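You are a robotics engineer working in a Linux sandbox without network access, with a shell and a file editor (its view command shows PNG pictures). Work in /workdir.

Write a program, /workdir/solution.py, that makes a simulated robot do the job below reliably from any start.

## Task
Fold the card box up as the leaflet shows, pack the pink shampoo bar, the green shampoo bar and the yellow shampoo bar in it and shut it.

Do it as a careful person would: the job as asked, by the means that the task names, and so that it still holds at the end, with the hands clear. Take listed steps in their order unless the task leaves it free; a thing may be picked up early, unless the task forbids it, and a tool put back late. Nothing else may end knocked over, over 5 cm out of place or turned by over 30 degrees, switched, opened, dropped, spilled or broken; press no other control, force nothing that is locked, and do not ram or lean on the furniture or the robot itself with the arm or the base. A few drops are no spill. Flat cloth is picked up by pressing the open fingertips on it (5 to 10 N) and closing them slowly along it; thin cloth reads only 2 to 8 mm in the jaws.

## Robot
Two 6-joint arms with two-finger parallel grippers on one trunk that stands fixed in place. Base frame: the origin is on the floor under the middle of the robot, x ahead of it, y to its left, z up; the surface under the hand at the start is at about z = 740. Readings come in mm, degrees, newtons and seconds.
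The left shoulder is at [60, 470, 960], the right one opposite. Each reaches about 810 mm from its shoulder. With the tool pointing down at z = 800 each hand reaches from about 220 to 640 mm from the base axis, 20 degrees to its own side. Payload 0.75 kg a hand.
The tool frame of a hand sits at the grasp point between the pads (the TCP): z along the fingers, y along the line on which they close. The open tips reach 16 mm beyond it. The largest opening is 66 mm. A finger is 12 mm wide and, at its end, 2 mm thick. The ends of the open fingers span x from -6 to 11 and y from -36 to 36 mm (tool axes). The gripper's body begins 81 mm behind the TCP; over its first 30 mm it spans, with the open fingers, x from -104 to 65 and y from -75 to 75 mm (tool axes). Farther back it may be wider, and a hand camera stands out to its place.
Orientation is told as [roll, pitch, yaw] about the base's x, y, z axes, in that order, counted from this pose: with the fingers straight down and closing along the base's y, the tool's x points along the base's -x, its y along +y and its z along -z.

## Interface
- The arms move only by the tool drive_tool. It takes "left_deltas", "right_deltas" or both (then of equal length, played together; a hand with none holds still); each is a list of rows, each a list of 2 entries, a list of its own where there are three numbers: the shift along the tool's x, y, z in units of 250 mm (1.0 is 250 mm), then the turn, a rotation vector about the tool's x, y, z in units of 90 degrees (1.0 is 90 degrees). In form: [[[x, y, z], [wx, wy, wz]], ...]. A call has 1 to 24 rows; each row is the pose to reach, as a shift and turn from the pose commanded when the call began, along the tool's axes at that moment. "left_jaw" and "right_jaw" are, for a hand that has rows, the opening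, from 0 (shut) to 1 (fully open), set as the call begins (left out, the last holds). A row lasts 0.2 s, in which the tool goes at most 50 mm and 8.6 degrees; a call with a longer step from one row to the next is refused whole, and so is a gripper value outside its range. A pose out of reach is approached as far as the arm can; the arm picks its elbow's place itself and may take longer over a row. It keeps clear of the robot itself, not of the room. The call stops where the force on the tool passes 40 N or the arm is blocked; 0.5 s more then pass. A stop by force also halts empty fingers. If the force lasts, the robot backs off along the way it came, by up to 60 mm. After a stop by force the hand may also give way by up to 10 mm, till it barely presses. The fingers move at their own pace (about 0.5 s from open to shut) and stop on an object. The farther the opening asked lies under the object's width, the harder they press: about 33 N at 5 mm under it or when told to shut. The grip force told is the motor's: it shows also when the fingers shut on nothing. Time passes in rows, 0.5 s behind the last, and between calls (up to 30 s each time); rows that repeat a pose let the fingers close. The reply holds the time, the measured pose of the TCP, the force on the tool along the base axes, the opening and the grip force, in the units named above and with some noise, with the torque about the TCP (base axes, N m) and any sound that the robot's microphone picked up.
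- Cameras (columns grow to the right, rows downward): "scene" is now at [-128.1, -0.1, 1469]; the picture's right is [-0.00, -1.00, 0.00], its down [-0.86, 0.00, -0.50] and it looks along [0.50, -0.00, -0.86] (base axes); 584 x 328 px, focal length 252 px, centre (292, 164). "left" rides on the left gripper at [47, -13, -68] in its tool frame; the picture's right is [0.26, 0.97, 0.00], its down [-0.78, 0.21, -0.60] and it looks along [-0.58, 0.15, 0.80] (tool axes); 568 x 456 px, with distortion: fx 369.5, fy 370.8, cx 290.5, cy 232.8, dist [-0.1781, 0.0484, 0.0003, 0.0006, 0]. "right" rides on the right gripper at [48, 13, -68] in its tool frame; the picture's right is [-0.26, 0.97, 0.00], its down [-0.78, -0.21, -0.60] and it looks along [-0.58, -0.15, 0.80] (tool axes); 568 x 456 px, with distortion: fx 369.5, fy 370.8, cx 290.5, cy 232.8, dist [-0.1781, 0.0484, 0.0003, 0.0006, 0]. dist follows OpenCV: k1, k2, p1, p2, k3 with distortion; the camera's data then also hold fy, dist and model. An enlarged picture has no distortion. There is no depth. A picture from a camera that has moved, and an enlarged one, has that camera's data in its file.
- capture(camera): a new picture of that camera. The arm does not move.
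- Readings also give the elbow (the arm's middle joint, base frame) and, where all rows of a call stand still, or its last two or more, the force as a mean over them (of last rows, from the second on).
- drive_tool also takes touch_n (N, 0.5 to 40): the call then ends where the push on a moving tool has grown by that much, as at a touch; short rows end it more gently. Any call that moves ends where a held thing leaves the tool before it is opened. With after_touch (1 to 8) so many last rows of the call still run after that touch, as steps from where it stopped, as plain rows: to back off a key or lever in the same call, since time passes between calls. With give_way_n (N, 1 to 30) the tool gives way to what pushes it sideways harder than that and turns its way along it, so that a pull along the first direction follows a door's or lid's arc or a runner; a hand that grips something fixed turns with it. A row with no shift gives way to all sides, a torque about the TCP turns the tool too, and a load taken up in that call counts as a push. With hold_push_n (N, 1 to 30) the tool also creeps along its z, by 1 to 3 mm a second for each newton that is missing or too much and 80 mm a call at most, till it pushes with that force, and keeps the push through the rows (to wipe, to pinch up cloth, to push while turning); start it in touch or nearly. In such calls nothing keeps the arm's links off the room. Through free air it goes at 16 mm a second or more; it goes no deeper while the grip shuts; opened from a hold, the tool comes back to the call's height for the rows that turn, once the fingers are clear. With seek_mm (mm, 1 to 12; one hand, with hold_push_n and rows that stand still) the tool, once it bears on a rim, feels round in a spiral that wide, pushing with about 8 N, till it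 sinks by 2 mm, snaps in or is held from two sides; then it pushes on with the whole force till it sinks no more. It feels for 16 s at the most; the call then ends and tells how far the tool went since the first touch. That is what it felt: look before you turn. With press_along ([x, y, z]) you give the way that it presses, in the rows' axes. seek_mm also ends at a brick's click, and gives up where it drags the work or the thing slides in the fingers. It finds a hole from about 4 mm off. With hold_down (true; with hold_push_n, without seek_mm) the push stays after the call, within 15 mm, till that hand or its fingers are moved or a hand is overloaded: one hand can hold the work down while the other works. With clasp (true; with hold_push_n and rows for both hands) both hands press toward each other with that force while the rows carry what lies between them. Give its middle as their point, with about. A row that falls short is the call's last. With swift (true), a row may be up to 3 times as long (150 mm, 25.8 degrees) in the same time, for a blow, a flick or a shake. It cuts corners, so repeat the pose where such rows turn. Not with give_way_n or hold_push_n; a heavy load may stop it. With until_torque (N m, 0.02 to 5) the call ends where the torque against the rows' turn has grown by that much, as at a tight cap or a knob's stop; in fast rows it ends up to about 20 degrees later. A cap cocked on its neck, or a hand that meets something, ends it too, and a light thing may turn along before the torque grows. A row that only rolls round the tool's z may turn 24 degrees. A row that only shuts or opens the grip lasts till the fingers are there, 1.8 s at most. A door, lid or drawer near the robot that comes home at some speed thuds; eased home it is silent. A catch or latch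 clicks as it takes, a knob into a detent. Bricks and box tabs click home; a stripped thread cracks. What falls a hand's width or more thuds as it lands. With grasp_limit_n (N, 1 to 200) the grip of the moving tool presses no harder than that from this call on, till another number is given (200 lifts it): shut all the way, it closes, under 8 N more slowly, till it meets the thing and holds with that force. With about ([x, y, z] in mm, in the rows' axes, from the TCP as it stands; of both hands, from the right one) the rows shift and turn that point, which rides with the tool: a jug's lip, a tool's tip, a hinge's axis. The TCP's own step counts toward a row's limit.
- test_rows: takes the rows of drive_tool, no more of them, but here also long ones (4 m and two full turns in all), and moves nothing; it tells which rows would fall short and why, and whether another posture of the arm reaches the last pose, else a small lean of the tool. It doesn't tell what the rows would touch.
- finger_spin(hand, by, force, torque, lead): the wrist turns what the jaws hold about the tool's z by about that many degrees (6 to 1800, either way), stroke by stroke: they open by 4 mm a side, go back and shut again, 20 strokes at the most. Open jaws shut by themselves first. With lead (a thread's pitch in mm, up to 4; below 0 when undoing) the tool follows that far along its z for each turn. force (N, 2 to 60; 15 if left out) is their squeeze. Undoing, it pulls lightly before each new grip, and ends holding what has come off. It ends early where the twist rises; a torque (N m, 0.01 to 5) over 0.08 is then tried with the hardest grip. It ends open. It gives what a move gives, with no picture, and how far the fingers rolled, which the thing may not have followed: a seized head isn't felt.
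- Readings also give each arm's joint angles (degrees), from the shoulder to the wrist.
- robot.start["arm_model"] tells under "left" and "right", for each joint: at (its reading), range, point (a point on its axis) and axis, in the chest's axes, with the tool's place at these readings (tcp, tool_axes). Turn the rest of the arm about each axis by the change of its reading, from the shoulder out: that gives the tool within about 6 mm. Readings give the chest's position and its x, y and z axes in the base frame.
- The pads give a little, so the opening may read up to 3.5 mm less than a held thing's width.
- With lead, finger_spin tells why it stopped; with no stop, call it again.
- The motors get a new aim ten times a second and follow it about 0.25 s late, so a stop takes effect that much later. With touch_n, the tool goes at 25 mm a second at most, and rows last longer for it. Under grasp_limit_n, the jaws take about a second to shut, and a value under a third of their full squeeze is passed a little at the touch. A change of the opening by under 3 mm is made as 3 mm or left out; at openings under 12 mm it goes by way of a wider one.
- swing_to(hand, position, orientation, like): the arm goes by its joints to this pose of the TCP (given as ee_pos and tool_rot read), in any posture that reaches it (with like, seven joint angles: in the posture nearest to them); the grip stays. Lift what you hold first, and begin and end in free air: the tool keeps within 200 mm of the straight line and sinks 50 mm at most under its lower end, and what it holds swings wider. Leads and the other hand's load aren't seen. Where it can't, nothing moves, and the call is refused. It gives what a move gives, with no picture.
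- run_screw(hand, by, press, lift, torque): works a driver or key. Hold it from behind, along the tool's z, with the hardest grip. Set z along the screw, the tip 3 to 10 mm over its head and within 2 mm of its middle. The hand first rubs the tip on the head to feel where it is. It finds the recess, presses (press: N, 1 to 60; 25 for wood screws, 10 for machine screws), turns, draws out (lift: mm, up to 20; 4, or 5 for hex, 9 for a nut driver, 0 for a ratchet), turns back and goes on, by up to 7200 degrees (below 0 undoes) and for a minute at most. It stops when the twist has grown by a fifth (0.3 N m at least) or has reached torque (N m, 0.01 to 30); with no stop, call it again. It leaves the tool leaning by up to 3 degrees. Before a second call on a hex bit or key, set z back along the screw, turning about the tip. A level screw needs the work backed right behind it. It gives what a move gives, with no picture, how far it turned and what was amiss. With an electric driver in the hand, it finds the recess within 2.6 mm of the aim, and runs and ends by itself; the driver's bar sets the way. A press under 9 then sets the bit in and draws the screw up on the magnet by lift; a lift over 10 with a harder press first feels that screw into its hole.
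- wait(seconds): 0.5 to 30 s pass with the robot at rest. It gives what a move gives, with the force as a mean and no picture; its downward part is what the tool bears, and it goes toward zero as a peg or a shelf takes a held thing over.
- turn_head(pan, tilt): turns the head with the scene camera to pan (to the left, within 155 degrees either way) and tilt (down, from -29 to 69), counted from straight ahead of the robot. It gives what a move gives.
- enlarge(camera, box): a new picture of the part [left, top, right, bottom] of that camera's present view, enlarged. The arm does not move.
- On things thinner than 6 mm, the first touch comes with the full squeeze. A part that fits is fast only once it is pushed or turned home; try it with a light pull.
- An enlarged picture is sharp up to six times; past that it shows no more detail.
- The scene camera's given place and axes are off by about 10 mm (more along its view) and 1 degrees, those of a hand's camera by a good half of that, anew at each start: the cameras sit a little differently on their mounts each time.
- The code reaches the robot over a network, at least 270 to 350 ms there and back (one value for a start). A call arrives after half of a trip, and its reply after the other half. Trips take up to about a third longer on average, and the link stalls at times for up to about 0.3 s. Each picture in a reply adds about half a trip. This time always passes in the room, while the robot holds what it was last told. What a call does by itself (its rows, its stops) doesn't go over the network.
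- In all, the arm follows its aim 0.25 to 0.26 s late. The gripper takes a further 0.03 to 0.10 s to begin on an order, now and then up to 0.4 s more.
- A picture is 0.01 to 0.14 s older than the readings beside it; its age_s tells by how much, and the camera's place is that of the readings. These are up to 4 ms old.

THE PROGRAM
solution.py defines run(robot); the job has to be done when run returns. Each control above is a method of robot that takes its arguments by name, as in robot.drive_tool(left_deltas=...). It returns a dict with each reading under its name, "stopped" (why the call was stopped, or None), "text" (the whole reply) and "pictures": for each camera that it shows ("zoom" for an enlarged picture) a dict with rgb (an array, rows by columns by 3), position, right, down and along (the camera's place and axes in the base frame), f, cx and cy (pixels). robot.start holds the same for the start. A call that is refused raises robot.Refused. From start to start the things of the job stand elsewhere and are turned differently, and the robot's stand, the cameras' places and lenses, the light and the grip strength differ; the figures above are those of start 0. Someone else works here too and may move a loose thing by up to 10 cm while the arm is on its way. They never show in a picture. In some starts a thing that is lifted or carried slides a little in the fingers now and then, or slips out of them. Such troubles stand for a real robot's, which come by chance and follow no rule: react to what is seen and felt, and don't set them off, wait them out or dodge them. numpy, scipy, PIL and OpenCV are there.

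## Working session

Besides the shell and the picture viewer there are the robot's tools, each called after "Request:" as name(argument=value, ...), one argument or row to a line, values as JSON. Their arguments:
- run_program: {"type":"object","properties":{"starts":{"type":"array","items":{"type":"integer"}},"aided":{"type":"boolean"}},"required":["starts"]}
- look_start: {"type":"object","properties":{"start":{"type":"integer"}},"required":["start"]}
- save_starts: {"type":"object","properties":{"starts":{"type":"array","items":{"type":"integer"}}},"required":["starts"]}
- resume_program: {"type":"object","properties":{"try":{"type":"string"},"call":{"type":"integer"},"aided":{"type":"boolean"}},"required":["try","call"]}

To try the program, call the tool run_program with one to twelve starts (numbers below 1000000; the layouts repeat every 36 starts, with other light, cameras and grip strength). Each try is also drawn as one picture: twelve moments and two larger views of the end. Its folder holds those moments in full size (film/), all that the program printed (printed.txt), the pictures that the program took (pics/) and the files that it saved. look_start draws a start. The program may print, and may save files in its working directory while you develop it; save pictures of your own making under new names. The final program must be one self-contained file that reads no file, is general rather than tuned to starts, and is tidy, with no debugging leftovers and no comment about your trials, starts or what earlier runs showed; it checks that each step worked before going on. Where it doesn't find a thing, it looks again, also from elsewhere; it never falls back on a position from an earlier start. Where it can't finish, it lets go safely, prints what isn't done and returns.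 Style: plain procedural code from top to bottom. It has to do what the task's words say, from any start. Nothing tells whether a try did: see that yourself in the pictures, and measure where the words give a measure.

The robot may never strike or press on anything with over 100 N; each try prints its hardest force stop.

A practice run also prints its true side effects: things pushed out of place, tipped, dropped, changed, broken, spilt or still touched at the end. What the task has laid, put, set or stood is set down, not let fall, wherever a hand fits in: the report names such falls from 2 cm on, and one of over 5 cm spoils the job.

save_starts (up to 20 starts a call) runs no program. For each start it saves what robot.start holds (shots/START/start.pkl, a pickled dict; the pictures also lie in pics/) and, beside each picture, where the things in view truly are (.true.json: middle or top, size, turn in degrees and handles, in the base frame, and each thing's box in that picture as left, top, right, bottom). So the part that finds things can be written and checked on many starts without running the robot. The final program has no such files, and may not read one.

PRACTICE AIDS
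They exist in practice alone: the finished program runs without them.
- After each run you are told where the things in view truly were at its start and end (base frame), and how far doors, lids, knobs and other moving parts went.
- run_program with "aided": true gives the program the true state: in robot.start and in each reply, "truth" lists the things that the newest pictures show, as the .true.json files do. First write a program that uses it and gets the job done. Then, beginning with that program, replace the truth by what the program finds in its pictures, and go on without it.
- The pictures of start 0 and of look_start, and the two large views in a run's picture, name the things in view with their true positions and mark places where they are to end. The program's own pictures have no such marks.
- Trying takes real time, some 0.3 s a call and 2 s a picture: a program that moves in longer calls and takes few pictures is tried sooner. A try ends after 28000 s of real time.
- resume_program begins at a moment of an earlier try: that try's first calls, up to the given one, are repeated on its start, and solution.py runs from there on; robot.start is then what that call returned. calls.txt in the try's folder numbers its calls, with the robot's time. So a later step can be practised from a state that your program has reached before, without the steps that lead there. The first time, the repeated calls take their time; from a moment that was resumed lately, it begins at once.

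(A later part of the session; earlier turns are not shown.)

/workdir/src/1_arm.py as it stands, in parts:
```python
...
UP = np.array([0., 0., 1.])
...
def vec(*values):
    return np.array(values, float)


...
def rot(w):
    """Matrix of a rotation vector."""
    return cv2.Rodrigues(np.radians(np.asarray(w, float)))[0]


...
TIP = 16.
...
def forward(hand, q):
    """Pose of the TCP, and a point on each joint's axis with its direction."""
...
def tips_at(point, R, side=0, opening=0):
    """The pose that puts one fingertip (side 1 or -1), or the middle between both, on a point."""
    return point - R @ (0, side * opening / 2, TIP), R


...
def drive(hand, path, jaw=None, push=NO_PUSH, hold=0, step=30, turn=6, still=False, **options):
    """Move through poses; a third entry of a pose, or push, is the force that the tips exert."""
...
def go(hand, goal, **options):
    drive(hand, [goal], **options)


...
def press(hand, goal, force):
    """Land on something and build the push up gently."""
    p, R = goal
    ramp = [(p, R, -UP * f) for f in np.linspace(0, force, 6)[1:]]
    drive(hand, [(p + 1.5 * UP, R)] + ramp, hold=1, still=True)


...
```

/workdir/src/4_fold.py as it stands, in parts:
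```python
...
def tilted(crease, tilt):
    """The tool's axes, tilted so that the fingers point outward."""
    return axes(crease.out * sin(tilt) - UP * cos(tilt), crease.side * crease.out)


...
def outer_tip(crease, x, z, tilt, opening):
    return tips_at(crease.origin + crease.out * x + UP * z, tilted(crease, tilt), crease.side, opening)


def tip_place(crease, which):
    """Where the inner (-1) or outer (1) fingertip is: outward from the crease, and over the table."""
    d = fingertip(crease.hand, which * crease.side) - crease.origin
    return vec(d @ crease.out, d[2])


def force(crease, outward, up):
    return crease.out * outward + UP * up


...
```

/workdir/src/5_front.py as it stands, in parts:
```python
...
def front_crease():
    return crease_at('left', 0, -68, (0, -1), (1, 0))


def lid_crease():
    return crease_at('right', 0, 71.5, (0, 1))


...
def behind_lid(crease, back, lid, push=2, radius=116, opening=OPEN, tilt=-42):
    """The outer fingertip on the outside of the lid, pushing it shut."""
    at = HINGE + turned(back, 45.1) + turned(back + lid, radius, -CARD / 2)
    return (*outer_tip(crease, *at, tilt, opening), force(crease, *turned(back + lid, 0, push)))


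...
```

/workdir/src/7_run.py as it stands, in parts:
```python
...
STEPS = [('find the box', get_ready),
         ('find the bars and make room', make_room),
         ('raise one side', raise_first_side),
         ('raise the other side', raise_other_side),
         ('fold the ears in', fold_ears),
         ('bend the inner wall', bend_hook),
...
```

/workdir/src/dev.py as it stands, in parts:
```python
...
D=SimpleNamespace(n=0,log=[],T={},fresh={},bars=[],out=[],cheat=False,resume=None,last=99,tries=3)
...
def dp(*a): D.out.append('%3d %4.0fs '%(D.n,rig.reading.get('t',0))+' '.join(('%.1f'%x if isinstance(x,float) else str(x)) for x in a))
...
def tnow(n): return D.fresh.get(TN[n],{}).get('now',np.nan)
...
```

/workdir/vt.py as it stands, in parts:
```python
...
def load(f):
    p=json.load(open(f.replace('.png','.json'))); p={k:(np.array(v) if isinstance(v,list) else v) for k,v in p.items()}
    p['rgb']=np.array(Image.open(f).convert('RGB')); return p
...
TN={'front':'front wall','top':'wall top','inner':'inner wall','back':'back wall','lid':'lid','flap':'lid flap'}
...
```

```bash
cd /workdir; cat src/dev.py; cat t35.py; cat t36.py
```

```text
# ================= development only
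import pickle, copy, base64, zlib, traceback
np.set_printoptions(precision=1,suppress=True,linewidth=200)
D=SimpleNamespace(n=0,log=[],T={},fresh={},bars=[],out=[],cheat=False,resume=None,last=99,tries=3)
TN={'front':'front wall','top':'wall top','inner':'inner wall','back':'back wall','lid':'lid','flap':'lid flap'}
SN={'front':'F','top':'T','inner':'I','back':'B','lid':'L','flap':'P'}
for _s,_n in ((1,'right'),(-1,'left')):
    TN.update({('side',_s):_n+' side',('wing',_s):_n+' lid wing',('front ear',_s):_n+' front ear',('back ear',_s):_n+' back ear'})
    SN.update({(k,_s):v+'+-'[_s<0] for k,v in (('side','s'),('wing','w'),('front ear','f'),('back ear','b'))})
def dp(*a): D.out.append('%3d %4.0fs '%(D.n,rig.reading.get('t',0))+' '.join(('%.1f'%x if isinstance(x,float) else str(x)) for x in a))
def _truth(r):
    if r.get('truth'):
        D.fresh={t['name'].replace('card box ',''):t for t in r['truth']}; D.T.update(D.fresh)
        D.bars=[t for t in r['truth'] if t['name']=='shampoo bar']
def _state(): return copy.deepcopy(dict(box=vars(box),arms={h:vars(a) for h,a in arms.items()},scene_pose=rig.scene_pose,job=vars(job),rig={k:v for k,v in vars(rig).items() if k not in('robot','reading','scene')},
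    scene=rig.scene and {k:(v.shape if k=='rgb' else v) for k,v in rig.scene.items()}))
def _reading(): return {k:v for k,v in rig.reading.items() if k not in('pictures','text','truth','arm_model')}
_call=call
def call(control,**a):
    D.n+=1
    try: r=_call(control,**a)
    except Trouble as e:
        D.n-=1; dp('REFUSED',str(e)[:150]); raise
    _truth(r)
    if r.get('stopped'): dp('   STOP',r['stopped'][:110])
    for l in r['text'].splitlines():
        if 'heard' in l: dp('   SOUND',l[:80])
    if control in('capture','enlarge'):
        D.log.append(dict(kind='pic',n=D.n,cam=a['camera'] if control=='capture' else 'zoom',state=_state(),T=copy.deepcopy(D.T),fresh=list(D.fresh),bars=D.bars,reading=_reading()))
    return r
_drive=drive
def drive(hand,path,**k):
    _drive(hand,path,**k); a=arms[hand]
    fr=traceback.extract_stack(limit=6)[:-1]; who=next((f'{f.name}:{f.lineno}' for f in fr[::-1] if f.name not in('go','drive','grip','rise','press','travel','park')),'')
    D.log.append(dict(kind='move',n=D.n,who=who,hand=hand,sent=a.sent,aim=a.aim,q=a.q,way=a.way,read=read_joints(hand),offset=a.offset,push=path[-1][2] if len(path[-1])>2 else k.get('push',NO_PUSH),w=width(hand),f=rig.reading[hand+'_finger_force'],F=rig.reading[hand+'_contact_force'],t=rig.reading['t'],now={n:t.get('now') for n,t in D.fresh.items() if 'now' in t},box=D.T.get('card box'),bars=D.bars,est=(box.p,box.yaw),jaw=k.get('jaw')))
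def tnow(n): return D.fresh.get(TN[n],{}).get('now',np.nan)
_observe=observe
def observe(picture,*a):
    D.log[-1]['observe']=copy.deepcopy(a); doubted=[n for o in box.unsure for n in o]
    ok=_observe(picture,*a); b=D.T.get('card box'); left=[n for o in box.unsure for n in o]
    s='OBS %s %s'%(picture.get('hand','head'),'ok' if ok else 'FAIL')
    if b:
        e=(box.p-b['centre'])@rot(UP*box.yaw); s+=' %.0f %.0f %.1f at %d,%d,%d'%(e[0],e[1],wrap(box.yaw-b['yaw']),*b['centre'][:2],b['yaw']%360)
        for n in NAMES[1:]:
            t=tnow(n)
            if n in doubted or abs(t-box.angle[n])>4: s+=' %s %.0f/%.0f'%(SN[n],box.angle[n],t)+'?'*(n in left)
        if D.cheat:
            for n in NAMES[1:]:
                if abs(tnow(n)-box.angle[n])>6 and n not in left: box.angle[n]=tnow(n); s+=' CHEAT'+SN[n]
            if ok and np.hypot(*e[:2])>12: box.p,box.yaw=vec(*b['centre'][:2],TABLE),b['yaw']; ok=True; s+=' CHEAT'
    else: s+=' at %d,%d,%d'%(*box.p[:2],box.yaw%360)+''.join(' %s %.0f'%(SN[n],box.angle[n])+'?'*(n in left) for n in doubted)
    dp(s); return ok
_find_bar=find_bar
def find_bar(picture,camera,colour,foot=None):
    D.log[-1].setdefault('find',[]).append((camera,colour,foot)); b=_find_bar(picture,camera,colour,foot)
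    s='BAR %s %s'%(picture.get('hand','head'),colour)
    if b:
        s+=' at %d,%d,%d e%.1f'%(*b.p,b.error)
        if D.bars: t=min(D.bars,key=lambda t:np.linalg.norm(b.p-t['centre'])); s+=' off %s %.0f tilt %s'%((b.p+11*UP-t['centre']).round(),(b.yaw-t['yaw']+45)%90-45,t.get('tilt'))
    dp(s); return b
_cif=colour_in_fingers
def colour_in_fingers(view,colour):
    m=_cif(view,colour)
    if traceback.extract_stack(limit=2)[0].name=='check_hold': dp('HOLD %.2f of %d, now %d'%(m[D.seen].sum()/max(1,D.seen.sum()),D.seen.sum(),m.sum()))
    else: D.seen=m
    return m
def _mark(name):
    f=globals()[name]
    def g(*a,**k):
        dp('>',name,*[x for x in a if isinstance(x,(int,float,str)) or isinstance(x,tuple) and isinstance(x[0],str)]+[x for x in a if isinstance(x,np.ndarray) and x.shape==(3,)]); return f(*a,**k)
    globals()[name]=g
for _n in 'shove drag carry turn_ear stand_front_wall roll_over pin_front take_bar place_bar put_back let_go'.split(): _mark(_n)
def _wrap(k,what,step):
    def g():
        D.log.append(dict(kind='step',k=k,n=D.n,state=_state(),reading=_reading(),T=copy.deepcopy(D.T))); dp('==== STEP',k,what)
        try: step()
        except Trouble as e:
            dp('TROUBLE',e,[f'{f.name}:{f.lineno}' for f in traceback.extract_tb(e.__traceback__)[1:]]); D.tries-=1
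            if D.tries<=0: raise SystemExit
            raise
    return what,g
_run=run; _S=list(STEPS)
def run(robot):
    _truth(robot.start); first=0
    if D.resume:
        e=pickle.loads(zlib.decompress(base64.b64decode(D.resume))); st=e['state']; first,D.n=e['k'],e['n']
        vars(box).update(st['box']); vars(job).update(st['job']); vars(rig).update(st['rig'])
        rig.scene={k:(np.zeros(v,np.uint8) if k=='rgb' else v) for k,v in st['scene'].items()}
        for h in HANDS: vars(arms[h]).update(st['arms'][h])
        robot.start.update({k:v for k,v in e['reading'].items() if k not in robot.start}); D.T={**e['T'],**D.T}
    STEPS[:]=[_wrap(max(0,k-1),*s) for k,s in enumerate(STEPS) if first<=max(0,k-1)<=D.last]
    try: _run(robot)
    except SystemExit: print('gave up (dev)')
    except Exception: dp(traceback.format_exc()[-900:]); print('EXCEPTION',traceback.format_exc()[-300:])
    finally:
        D.log.append(dict(kind='step',k=min(D.last,len(_S)-2)+1,n=D.n,state=_state(),reading=_reading(),T=copy.deepcopy(D.T)))
        dp('END',' '.join('%s %.0f'%(SN[n],D.T.get(TN[n],{}).get('now',np.nan)) for n in NAMES[1:]))
        pickle.dump(D.log,open('log.pkl','wb')); open('dbg.txt','w').write('\n'.join(D.out)+'\n')
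"t35.py RUN n0 n1: moves with angles and read force"
import subprocess,sys,re
a=subprocess.run(['python3','mv.py',*sys.argv[1:4],'B','L','P','box'],capture_output=True,text=True).stdout.splitlines()
b=subprocess.run(['python3','t32.py',*sys.argv[1:4]],capture_output=True,text=True).stdout.splitlines()
for x,y in zip(a,b): print(re.sub(r' +',' ',x[:6]+x[23:]),re.search(r'\|\d+\|',y).group())
"pin tip: hover, press, after lid over, after tilt"
from vt import *
rows=[]
for r in sorted(sum((glob.glob(f'runs/{a}*/log.pkl') for a in sys.argv[1:]),[])):
    L=pickle.load(open(r,'rb')); on=False
    for e in L:
        if e['kind']=='step': on=e['k']==11; row=[]
        if on and e['kind']=='move' and e['box'] and e['hand']=='left':
            who=e['who'].split(':')[0]; B=rot(UP*e['est'][1]); now=lambda n:e['now'].get(TN[n],np.nan)
            if who in('pin_front','shut_lid') and len(row)<4:
                p,R=forward('left',e['read']+e['offset'])[:2]
                t=min([(p+R@(0,s*e['w']/2,TIP)-e['est'][0])@B for s in(1,-1)],key=lambda t:t[2]); tv=((vec(*e['box']['centre'])-e['est'][0])@B)[1]
                z=R[:,2]@B; row.append((t[1],t[2],tv,now('lid'),now('flap'),e['w'],np.degrees(np.arctan2(z[1],-z[2]))))
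                if len(row)==4: a=np.array(row); rows.append([a[0,0],a[1,0],a[1,1],a[2,0],a[2,1],a[3,0],a[3,1],a[3,2]-a[1,2],a[2,2]-a[1,2],a[3,5],a[3,6],a[3,3],a[3,4]])
R=np.array(rows); R=R[R[:,3].argsort()]
print('high hover z press z tilt z boxshift (press) w tilt L P')
for r in R: print(' '.join('%6.1f'%x for x in r))
print(R.mean(0).round(1),R.std(0).round(1))
```

```bash
cd /workdir; export OMP_NUM_THREADS=1 OPENBLAS_NUM_THREADS=1; cat mv.py; python3 mv.py 102_start196 748 772 F T B L P box; echo; python3 mv.py 102_start198 700 800 F T B L P box | grep -A22 -m1 "pin_front" | tail -24
```

```text
"mv.py RUN n0 n1 [names]: moves with tip place in the true box frame"
from vt import *
SN={'front':'F','top':'T','inner':'I','back':'B','lid':'L','flap':'P'}
for s in (1,-1): SN.update({(k,s):v+'+-'[s<0] for k,v in (('side','s'),('wing','w'),('front ear','f'),('back ear','b'))})
L=pickle.load(open(sorted(glob.glob(f'runs/{sys.argv[1]}*'),key=len)[0]+'/log.pkl','rb')); a,b=map(int,sys.argv[2:4]); want=sys.argv[4:]
for e in L:
    if e['kind']=='move' and a<=e['n']<=b:
        p,R=forward(e['hand'],e['read']+e['offset'])[:2]; B=rot(UP*e['est'][1]); tip=(p+TIP*R[:,2]-e['est'][0])@B; err=(p-e['aim'][0])@B
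        s='%d %s %-16s tip %4.0f %4.0f %5.1f err %3.0f %3.0f %4.1f w %4.1f f %2.0f'%(e['n'],e['hand'][0],e['who'].split(':')[0][:11]+':'+e['who'].split(':')[-1],*tip,*err,e['w'],e['f'])
        for n in NAMES[1:]:
            if SN[n] in want: s+=' %s %.0f'%(SN[n],e['now'].get(TN[n],np.nan))
        if 'box' in want and e['box']: s+=' box %.0f %.0f %.0f'%(*((vec(*e['box']['centre'])-e['est'][0])@B)[:2],wrap(e['box']['yaw']-e['est'][1]))+' t%d'%e['box']['tilt']
        if 'bar' in want and e['bars']:
            t=min(e['bars'],key=lambda t:np.linalg.norm(t['centre']-p)); s+=' bar-tip %s tilt %s'%((((t['centre']-p-TIP*R[:,2])@B).round()),t.get('tilt'))
        print(s)
748 l look_from:901    tip  111 -104 148.2 err   1  -0 -0.7 w 66.0 f  0 F 89 T 91 B 38 L nan P 66 box 3 -2 0 t0
750 l pin_front:1493   tip   -0  -63 114.7 err  -0   2  1.5 w  9.0 f  0 F 89 T 91 B 38 L -1 P nan box 3 -5 1 t0
751 l pin_front:1494   tip    1  -65  57.1 err   1   0 -1.0 w  9.0 f  0 F 89 T 91 B 38 L nan P nan box 3 -5 1 t0
752 l pin_front:1495   tip    0  -64  52.0 err   0   0  0.7 w  8.1 f  0 F 90 T 91 B 38 L nan P nan box 3 -5 1 t0
754 r bring_lid_o:1905 tip   -1  256 161.5 err  -1  -1  0.2 w 66.0 f  0 F 90 T 91 B nan L -1 P 66 box 3 -5 1 t0
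755 r bring_lid_o:1907 tip   -0  -13 141.6 err  -0  -2  1.4 w 66.0 f  0 F 90 T 91 B nan L 38 P 66 box 3 -5 1 t0
756 r bring_lid_o:1908 tip    2   13 113.4 err   2  -3 -1.6 w  0.0 f 25 F 89 T 91 B 90 L 41 P 66 box 3 -5 1 t0
757 r bring_lid_o:1913 tip    0    1  86.2 err   0   1  1.9 w  0.0 f 26 F 89 T 92 B 91 L 60 P 65 box 3 -5 1 t0
758 l tuck_flap:1924   tip   -3  -65  49.8 err  -3  -1 -0.4 w  8.1 f  0 F 91 T 94 B 91 L 60 P 101 box 1 -7 1 t0
759 l tuck_flap:1926   tip   -3  -62  51.6 err  -3  -1 -0.2 w 14.1 f  0 F 90 T 94 B 91 L 61 P 109 box 1 -7 1 t0
760 r push_lid:1918    tip   -2   -3  77.5 err  -2  -1 -0.5 w  0.0 f 26 F 90 T 94 B 91 L 67 P 115 box 1 -7 1 t0
761 l tuck_flap:1926   tip   -3  -62  52.0 err  -3  -1  0.0 w 14.3 f  0 F 90 T 94 B 91 L 68 P 115 box 1 -7 1 t0
762 r push_lid:1918    tip   -2   -5  71.7 err  -2  -0  1.5 w  0.0 f 25 F 90 T 94 B 91 L 72 P 118 box 1 -7 1 t0
763 l tuck_flap:1926   tip   -3  -63  52.6 err  -2  -1 -0.0 w 13.9 f  0 F 90 T 94 B 90 L 74 P 120 box 1 -7 1 t0
764 r push_lid:1918    tip   -2   -6  68.1 err  -2  -0  2.0 w  0.0 f 26 F 90 T 94 B 91 L 75 P 120 box 1 -7 1 t0
765 l tuck_flap:1926   tip   -2  -64  52.7 err  -2  -2 -0.4 w 13.6 f  0 F 89 T 94 B 90 L 76 P 119 box 1 -8 1 t0
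766 r push_lid:1918    tip   -2   -8  64.3 err  -1  -1  2.3 w  0.0 f 26 F 89 T 94 B 90 L 79 P 122 box 1 -8 2 t0
767 l tuck_flap:1930   tip    3  -74  55.2 err   3  -1 -8.7 w 13.6 f  0 F 89 T 95 B 86 L 83 P 114 box 6 -19 2 t1
768 r push_lid:1918    tip    3  -17  62.7 err   3  -8  8.1 w  0.0 f 25 F 89 T 95 B 86 L 84 P 118 box 6 -21 2 t1
769 r push_lid:1918    tip    2  -18  61.7 err   2 -10 10.0 w  0.0 f 25 F 89 T 95 B 86 L 84 P 118 box 5 -22 2 t1
770 l unpin_front:1503 tip   -0 -145  97.0 err  -0  -2 -2.2 w 15.2 f  0 F 89 T 94 B 86 L 80 P 97 box 3 -107 2 t19
771 l shut_lid:1945    tip  -10 -138 209.2 err   1  -5 -5.6 w 15.4 f  2 F 89 T 77 B 85 L 77 P 80 box -22 -113 2 t32
772 l shut_lid:1945    tip   30 -534 271.5 err   3  -1 -2.5 w 66.0 f  0 F 90 T 74 B -17 L 10 P nan box 40 -604 1 t81

700 l pin_front:1493   tip    1  -65 113.1 err   1  -0 -0.1 w  9.6 f  0 F 89 T 83 B -0 L 0 P nan box 2 -4 -0 t0
701 l pin_front:1494   tip   -2  -50  53.8 err  -1   0 -0.7 w  9.6 f  0 F 89 T 83 B -0 L 0 P nan box 2 -4 -0 t0
702 l pin_front:1495   tip   -1  -50  48.0 err  -1   0  0.5 w  8.2 f  0 F 89 T 83 B -0 L 0 P nan box 2 -4 -0 t0
703 r raise_back_:1552 tip    2  308  56.6 err   1   0  0.4 w 33.7 f  0 F 89 T 84 B nan L 0 P 48 box 2 -4 -0 t0
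704 r raise_back_:1553 tip    2  266  16.1 err   1   1 -0.3 w 33.7 f  0 F 89 T 84 B nan L 0 P 48 box 2 -4 -0 t0
705 r raise_back_:1554 tip    2  264  16.8 err   2  -2  0.2 w  2.0 f 33 F 89 T 84 B nan L -0 P 42 box 2 -4 -0 t0
706 r raise_back_:1557 tip   -0  235  21.0 err   0  -2  0.9 w  1.7 f 33 F 89 T 84 B nan L 0 P 121 box 1 -4 1 t0
707 r raise_back_:1558 tip   -0  247  26.0 err  -0  -2  2.5 w  1.7 f 33 F 89 T 84 B nan L 0 P 89 box 1 -4 1 t0
709 r raise_back_:1559 tip   -2  128 180.8 err  -2  -1  0.5 w  1.7 f 33 F 89 T 88 B nan L 12 P 66 box 0 -4 1 t1
710 r raise_back_:1560 tip   -0  212 123.8 err  -0  -3  1.1 w  1.7 f 33 F 89 T 88 B nan L 3 P 67 box 1 -5 1 t1
711 r raise_back_:1561 tip   -1  213 123.4 err  -1  -2  0.7 w 66.0 f  0 F 89 T 88 B nan L 0 P 66 box 1 -5 1 t0
712 r raise_back_:1562 tip   -2  210 168.3 err  -1  -3 -0.1 w 66.0 f  0 F 89 T 88 B nan L 0 P 66 box 1 -5 1 t0
714 r raise_back_:1564 tip   -1   16 180.1 err  -1  -3 -1.0 w 66.0 f  0 F 90 T 89 B nan L 12 P 66 box 1 -5 1 t1
715 r raise_back_:1565 tip   -2  255 163.0 err  -1  -2  2.1 w 66.0 f  0 F 89 T 89 B nan L -1 P 60 box 1 -5 1 t0
716 l raise_back_:1566 tip   -0  -51  51.8 err   0  -0 -3.3 w  9.6 f  0 F 89 T 89 B nan L -1 P 60 box 2 -6 1 t0
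717 l unpin_front:1503 tip    1 -146  96.8 err   1  -1 -1.5 w  9.6 f  0 F 89 T 89 B nan L -1 P 60 box 2 -6 1 t0
718 l raise_back_:1568 tip  -10 -136 206.5 err   1  -2 -7.3 w  9.6 f  0 F 89 T 89 B 38 L -1 P 60 box 2 -6 1 t0
719 l raise_back_:1568 tip   22 -535 274.4 err   3   1  0.4 w 65.7 f  0 F nan T 89 B 38 L -1 P 60 box 2 -6 1 t0
720 r look:925         tip   21  403 275.1 err  -1  -2  1.1 w 66.0 f  0 F nan T nan B 38 L -1 P 60 box 2 -6 1 t0
726 l look_from:901    tip -246 -244 114.5 err  -2  -1  0.7 w 65.7 f  0 F 89 T 89 B nan L -1 P 60 box 3 1 0 t0
728 l take_bar:1796    tip -245 -243  84.9 err   1  -1  0.9 w 65.7 f  0 F 89 T 89 B nan L -1 P 60 box 3 1 0 t0
729 l take_bar:1797    tip -244 -243  11.1 err   2  -1 -2.9 w 65.7 f  0 F 89 T 89 B nan L -1 P 60 box 3 1 0 t0
731 l take_bar:1801    tip -245 -242   9.4 err   2  -0 -4.6 w 49.5 f 12 F 89 T 89 B nan L -1 P 60 box 3 1 0 t0
```

```bash
cd /workdir; export OMP_NUM_THREADS=1 OPENBLAS_NUM_THREADS=1; cat > t36.py <<'E'
"pin tip: hover, press, after tilt, last tuck, backed (v relative to the true box shift)"
from vt import *
rows=[]
for r in sorted(sum((glob.glob(f'runs/{a}*/log.pkl') for a in sys.argv[1:]),[])):
    L=pickle.load(open(r,'rb')); on=False; row=[]
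    for e in L:
        if e['kind']=='step':
            on=e['k']==11
            if row: break
        if on and e['kind']=='move' and e['box'] and e['hand']=='left':
            who=e['who'].split(':')[0]; B=rot(UP*e['est'][1]); now=lambda n:e['now'].get(TN[n],np.nan)
            if who in('pin_front','shut_lid','tuck_flap'):
                p,R=forward('left',e['read']+e['offset'])[:2]
                t=min([(p+R@(0,s*e['w']/2,TIP)-e['est'][0])@B for s in(1,-1)],key=lambda t:t[2]); tv=((vec(*e['box']['centre'])-e['est'][0])@B)[1]
                row.append((t[1],t[2],tv,now('top'),now('flap'),np.linalg.norm(e['F']),e['F'][2]))
    if len(row)>7:
        a=np.array(row); a[:,0]-=a[:,2]-a[2,2]
        print(r.split('/')[1][4:].ljust(9),' | '.join('%5.1f %4.1f T%2.0f F%2.0f'%(*a[k,[0,1,3,6]],) for k in (2,3,4,7)),'P%.0f'%a[3,4])
E
python3 t36.py 102 093
```

```text
start151  -66.9 50.0 T88 F11 | -63.4 46.4 T91 F12 | -63.2 46.1 T94 F12 | -63.6 46.8 T95 F 8 P104
start155  -68.1 49.9 T88 F12 | -66.7 48.8 T90 F16 | -66.5 48.6 T91 F17 | -558.7 276.1 T94 F-3 P100
start156  -68.2 49.2 T86 F11 | -67.7 48.3 T86 F16 | -67.2 48.3 T87 F16 | -499.6 276.4 T88 F-1 P97
start157  -68.0 51.0 T91 F12 | -66.5 50.2 T94 F16 | -66.2 50.1 T94 F16 | -130.0 207.9 T95 F-1 P99
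start159  -68.6 49.1 T89 F11 | -67.9 48.2 T89 F16 | -67.6 48.3 T89 F16 | -492.6 275.4 T91 F 2 P98
start161  -69.2 49.2 T88 F12 | -68.0 48.1 T88 F14 | -67.5 48.4 T88 F15 | -488.3 275.2 T90 F 0 P97
start163  -67.1 47.9 T86 F11 | -66.2 47.2 T88 F15 | -66.2 47.1 T89 F14 | -556.1 277.1 T91 F-4 P99
start174  -68.4 50.4 T90 F13 | -68.5 49.2 T94 F17 | -68.0 49.1 T94 F20 | -69.0 49.2 T95 F 9 P100
start177  -67.9 49.7 T88 F12 | -67.0 48.6 T93 F16 | -67.8 48.6 T94 F16 | -493.8 277.2 T95 F-4 P100
start178  -67.9 49.3 T87 F10 | -66.3 47.6 T88 F16 | -66.9 47.3 T90 F16 | -486.0 276.3 T93 F-2 P100
start184  -67.9 49.4 T90 F11 | -66.5 48.2 T91 F16 | -66.4 48.2 T92 F 9 | -68.2 49.6 T92 F 4 P99
start186  -69.6 48.1 T85 F10 | -69.5 47.1 T86 F15 | -69.7 47.3 T86 F12 | -71.8 46.9 T86 F 3 P92
start188  -68.5 49.3 T86 F13 | -67.5 48.7 T87 F15 | -67.7 48.7 T87 F12 | -70.2 49.2 T87 F 6 P95
start189  -68.9 49.5 T89 F 7 | -69.2 47.7 T89 F16 | -69.2 47.8 T89 F12 | -71.6 47.8 T90 F 4 P91
start190  -70.0 49.2 T90 F11 | -68.4 48.5 T90 F16 | -67.7 48.7 T91 F12 | -69.8 49.2 T91 F 5 P97
start194  -67.6 50.0 T88 F13 | -67.1 48.7 T94 F17 | -67.2 48.9 T94 F14 | -67.9 49.5 T94 F 6 P100
start196  -67.3 49.0 T91 F11 | -66.2 47.9 T94 F17 | -66.4 48.0 T94 F10 | -66.5 48.1 T94 F 4 P101
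start198  -69.0 49.5 T89 F15 | -68.0 48.2 T94 F18 | -68.1 48.3 T94 F14 | -68.2 49.2 T94 F 5 P99
start200  -66.9 49.7 T88 F10 | -65.7 48.6 T90 F16 | -65.6 48.8 T91 F10 | -67.1 49.6 T91 F 4 P98
start201  -70.1 48.3 T89 F13 | -68.7 47.9 T92 F15 | -68.7 47.9 T92 F10 | -69.9 48.2 T92 F 5 P97
start203  -69.9 50.0 T88 F11 | -68.3 49.4 T90 F16 | -68.3 49.4 T91 F12 | -69.1 49.8 T91 F 7 P98
start204  -69.2 47.9 T85 F12 | -68.0 46.9 T85 F15 | -68.0 46.9 T85 F11 | -69.5 48.0 T86 F 4 P96
```

```bash
cd /workdir; cat build.py; cat > src/x3.py <<'E'


def exp():
    pin, crease = front_crease(), lid_crease()
    o, oc = pin.origin.copy(), crease.origin.copy()
    def centre(): return vec(*D.T['card box']['centre'][:2], 0)
    c0 = centre()
    def rolled(x, z, tilt, roll):
        R = rot(pin.out * roll) @ tilted(pin, -tilt)
        return tips_at(pin.origin + pin.out * x + UP * z, R, pin.side, 9)
    def state(): return '%5.1f %4.1f T%.0f t%d' % (*(tip_place(pin, 1) - ((centre() - c0 - (pin.origin - o)) @ pin.out, 0)), tnow('top'), D.T['card box']['tilt'])
    def free(x):
        go('left', outer_tip(pin, x + 3, 60, -43, 9), hold=1)
        s = state()
        return tip_place(pin, 1)[1] > 56 and D.T['card box']['tilt'] < 1, s
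    go('right', behind_lid(crease, 90, 42, 2, 80, 0, -46), hold=1)
    dp('first', free(0))
    for F in (10, 14, 6):
        for x in (2, 1, 0, -1, -2, -3):
            pin.origin = o + centre() - c0
            go('left', outer_tip(pin, x, 55, -46, 9), step=15)
            press('left', outer_tip(pin, x, 48, -46, 9), min(F, 9))
            s = [state()]
            drive('left', [outer_tip(pin, x, 48, -tilt, 9) for tilt in (40, 34, 29)], push=force(pin, -.1 * F, -F), hold=1)
            s.append(state())
            drive('left', [outer_tip(pin, x, 48, -tilt, 9) for tilt in (36, 43)], push=force(pin, 0, -.75 * F), hold=1)
            s.append(state())
            ok, t = free(x); s.append(t)
            if not ok:
                s.append('STUCK')
                drive('left', [rolled(x, 50, 43, roll) for roll in (0, 10, -10, 10, -10, 0)], push=force(pin, 1, 1.5), hold=1)
                ok, t = free(x); s.append(t)
                if not ok:
                    s.append('STILL')
                    drive('left', [rolled(x, 50, t, 0) for t in (43, 56, 35, 56, 43)], push=force(pin, 1, 1.5), hold=1)
                    ok, t = free(x); s.append(t)
            dp('EXP', F, x, ' | '.join(s))
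            if not ok: return
STEPS[12]=('exp',exp)
E
python3 build.py x3 dev last=11 tries=1 at=102_start196:757
```

```text
import sys,glob,pickle,zlib,base64
# build.py -> final program;  build.py [xN] dev [cheat] [last=K] [tries=N] [from=RUN:K] -> with dev hooks
s=''.join(open(f).read() for f in sorted(glob.glob('src/[0-9]_*.py')))
for f in sys.argv[1:]:
    if f=='cheat': s+='D.cheat=True\n'
    elif f.startswith('from='):
        r,k=f[5:].split(':'); r=glob.glob(f'runs/{r}*')[0]
        e=[e for e in pickle.load(open(r+'/log.pkl','rb')) if e['kind']=='step' and e['k']==int(k)][0]
        s+='D.resume=%r\n'%base64.b64encode(zlib.compress(pickle.dumps(e))); print('resume',r[5:],'call',e['n'])
    elif f.startswith('at='):
        r,n=f[3:].split(':'); r=glob.glob(f'runs/{r}*')[0]; L=[e for e in pickle.load(open(r+'/log.pkl','rb')) if e['n']<=int(n)]
        e=dict([e for e in L if e['kind']=='step'][-1]); e['state']=[x for x in L if 'state' in x][-1]['state']; e['n']=int(n)
        for m in L:
            if m['kind']=='move':
                e['state']['arms'][m['hand']].update({k:m[k] for k in('sent','aim','q','way')}); e['state']['box'].update(p=m['est'][0],yaw=m['est'][1])
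        s+='D.resume=%r\n'%base64.b64encode(zlib.compress(pickle.dumps(e))); print('resume',r[5:],'call',n)
    elif '=' in f: s+='D.'+f+'\n'
    else: s+=open('src/%s.py'%f).read()
open('solution.py','w').write(s); compile(s,'solution.py','exec'); print(s.count('\n'),'lines')
resume 102_start196 call 757
2156 lines
```

Request:
resume_program(
  try="102_start196",
  call=757,
  aided=true,
)

```text
start 196: the program ran to its end; ended at 1796 s after 96 calls; force stops 0; side effects: bar box lid is still touched; picture: runs/103_start196/film.png
truly, at the start (base frame, mm): card box middle [399.0, -133.0, 741.0], turned 168.0 degrees; shampoo bar middle [439.0, 118.0, 759.0], turned 11.0 degrees; card box inside top [398.0, -134.0, 743.0], turned 168.0 degrees; shampoo bar middle [431.0, 208.0, 759.0], turned -3.0 degrees; shampoo bar middle [424.0, 297.0, 759.0], turned 8.0 degrees; card box right front ear middle [303.0, -13.0, 741.0], turned to -0.0 degrees (shut 90.0, open 0.0); card box front wall middle [419.0, -41.0, 741.0], turned to -0.0 degrees (shut 90.0, open 0.0); card box wall top middle [424.0, -15.0, 741.0], turned to -0.0 degrees (shut 90.0, open 0.0); card box right side middle [282.0, -108.0, 741.0], turned to 0.0 degrees (shut 90.0, open 0.0); card box inner wall middle [429.0, 9.0, 741.0], turned to 0.0 degrees (shut 90.0, open 0.0); drying board middle [431.0, 208.0, 744.0], turned 5.0 degrees; card box right back ear middle [263.0, -199.0, 741.0], turned to 0.0 degrees (shut 90.0, open 0.0); card box back wall middle [379.0, -225.0, 741.0], turned to -0.0 degrees (shut 90.0, open 0.0); card box left front ear middle [535.0, -63.0, 741.0], turned to -0.0 degrees (shut 90.0, open 0.0); card box left side middle [515.0, -158.0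, 741.0], turned to 0.0 degrees (shut 90.0, open 0.0); card box left back ear middle [495.0, -250.0, 741.0], turned to 0.0 degrees (shut 90.0, open 0.0)
truly, at the end (base frame, mm): card box middle [321.0, -16.0, 741.0], turned -175.0 degrees; shampoo bar middle [265.0, -20.0, 754.0], turned 96.0 degrees; card box inside top [321.0, -17.0, 743.0], turned -175.0 degrees; shampoo bar middle [325.0, -15.0, 754.0], turned 5.0 degrees; shampoo bar middle [379.0, -12.0, 754.0], turned 4.0 degrees; card box lid middle [326.0, -80.0, 847.0], turned to 37.2 degrees (shut 90.0, open 0.0); card box wall top middle [315.0, 53.0, 786.0], turned to 94.8 degrees (shut 90.0, open 0.0); card box lid flap middle [323.0, -40.0, 912.0], turned to 65.5 degrees (shut 90.0, open 0.0); card box right lid wing middle [234.0, -70.0, 844.0], turned to 94.8 degrees (shut 90.0, open 0.0); card box back wall middle [327.0, -94.0, 763.0], turned to 71.7 degrees (shut 90.0, open 0.0); card box left side middle [417.0, -8.0, 764.0], turned to 89.8 degrees (shut 90.0, open 0.0); card box right side middle [224.0, -24.0, 764.0], turned to 89.8 degrees (shut 90.0, open 0.0); drying board middle [431.0, 208.0, 744.0], turned 5.0 degrees; box leaflet middle [753.0, -88.0, 873.0], turned -103.0 degrees
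truly, parts that move: card box right front ear turns from 90 (shut) to 0 (open) degrees: -0 at the start, -33.6 to 156 on the way, 89.6 at the end; card box front wall turns from 90 (shut) to 0 (open) degrees: -0 at the start, -1.9 to 90.7 on the way, 89.4 at the end; card box wall top turns from 90 (shut) to 0 (open) degrees: -0 at the start, -0.1 to 120.6 on the way, 94.8 at the end; card box right side turns from 90 (shut) to 0 (open) degrees: 0 at the start, 0 to 149.5 on the way, 89.8 at the end; card box inner wall turns from 90 (shut) to 0 (open) degrees: 0 at the start, -1.2 to 110.2 on the way, 84.2 at the end; card box right back ear turns from 90 (shut) to 0 (open) degrees: 0 at the start, -34.2 to 161.3 on the way, 90 at the end; card box back wall turns from 90 (shut) to 0 (open) degrees: -0 at the start, -0.6 to 90.6 on the way, 71.7 at the end; card box left front ear turns from 90 (shut) to 0 (open) degrees: -0 at the start, -29.6 to 155.9 on the way, 89.6 at the end
The box is folded, packed and shut.
```

```bash
cd /workdir; cut -c1-200 runs/103_start196/dbg.txt
```

```text
757 1634s ==== STEP 11 exp
759 1636s first (False, ' -3.9 57.1 T93 t4')
764 1645s EXP 10 2  -1.4 48.0 T94 t0 |  -1.3 48.0 T94 t0 |  -0.4 48.8 T94 t0 |   1.5 59.0 T94 t0
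769 1653s EXP 10 1   0.9 48.7 T94 t0 |   0.5 47.9 T94 t0 |   1.3 48.7 T94 t0 |   4.3 57.5 T94 t0
774 1662s EXP 10 0  -0.9 48.9 T94 t0 |  -1.3 47.9 T94 t0 |  -0.4 48.7 T94 t0 |   1.7 60.0 T94 t0
779 1670s EXP 10 -1  -1.2 48.8 T94 t0 |  -2.1 47.8 T94 t0 |  -1.9 48.7 T94 t0 |   0.6 58.7 T94 t0
784 1678s EXP 10 -2  -1.6 48.7 T94 t0 |  -2.6 47.8 T94 t0 |  -1.6 48.8 T94 t0 |   1.1 60.5 T94 t0
789 1686s EXP 10 -3  -2.0 48.7 T94 t0 |  -2.3 47.7 T94 t0 |  -3.2 48.6 T94 t0 |   0.3 58.0 T94 t0
794 1695s EXP 14 2   1.9 48.9 T94 t0 |   1.2 48.1 T94 t0 |   1.9 48.8 T94 t0 |   5.2 58.9 T94 t0
803 1714s EXP 14 1  -0.6 49.0 T94 t0 |  -1.6 47.8 T94 t0 |  -0.7 48.5 T94 t0 |  -2.1 53.8 T95 t2 | STUCK |  -1.5 54.8 T95 t3 | STILL |   2.6 59.1 T95 t0
808 1722s EXP 14 0   0.4 48.9 T95 t0 |  -0.1 47.7 T95 t0 |   0.4 48.7 T94 t0 |   3.8 60.2 T94 t0
813 1730s EXP 14 -1  -1.1 48.8 T94 t0 |  -2.1 47.5 T94 t0 |  -1.3 48.6 T94 t0 |   0.2 58.8 T94 t0
818 1739s EXP 14 -2  -1.9 48.7 T94 t0 |  -2.8 47.7 T94 t0 |  -2.0 48.7 T94 t0 |  -0.6 58.2 T94 t0
823 1747s EXP 14 -3  -3.2 48.0 T94 t0 |  -4.3 45.6 T95 t0 |  -5.5 46.6 T95 t0 |  -4.9 59.1 T95 t0
828 1755s EXP 6 2   1.3 49.0 T95 t0 |   1.0 47.8 T95 t0 |  -0.4 48.7 T95 t0 |   3.8 58.7 T95 t0
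833 1763s EXP 6 1   1.3 49.0 T95 t0 |   1.5 48.3 T95 t0 |   1.2 49.1 T95 t0 |   5.1 59.6 T95 t0
838 1771s EXP 6 0  -0.1 49.0 T95 t0 |  -0.7 48.0 T95 t0 |  -1.2 48.6 T95 t0 |   0.2 58.2 T95 t0
843 1780s EXP 6 -1  -2.0 49.1 T95 t0 |  -1.4 48.1 T95 t0 |  -1.6 48.8 T95 t0 |  -0.8 60.3 T95 t0
848 1788s EXP 6 -2  -1.2 48.8 T95 t0 |  -2.8 48.0 T95 t0 |  -2.7 48.4 T95 t0 |  -1.5 59.6 T95 t0
853 1796s EXP 6 -3  -3.5 48.9 T95 t0 |  -4.2 46.3 T95 t0 |  -7.0 46.3 T95 t0 |  -3.3 59.6 T95 t0
853 1796s END F 89 T 95 I 84 B 72 L 37 P 66 s+ 90 w+ 95 f+ 90 b+ 90 s- 89 w- 92 f- 90 b- 90
```

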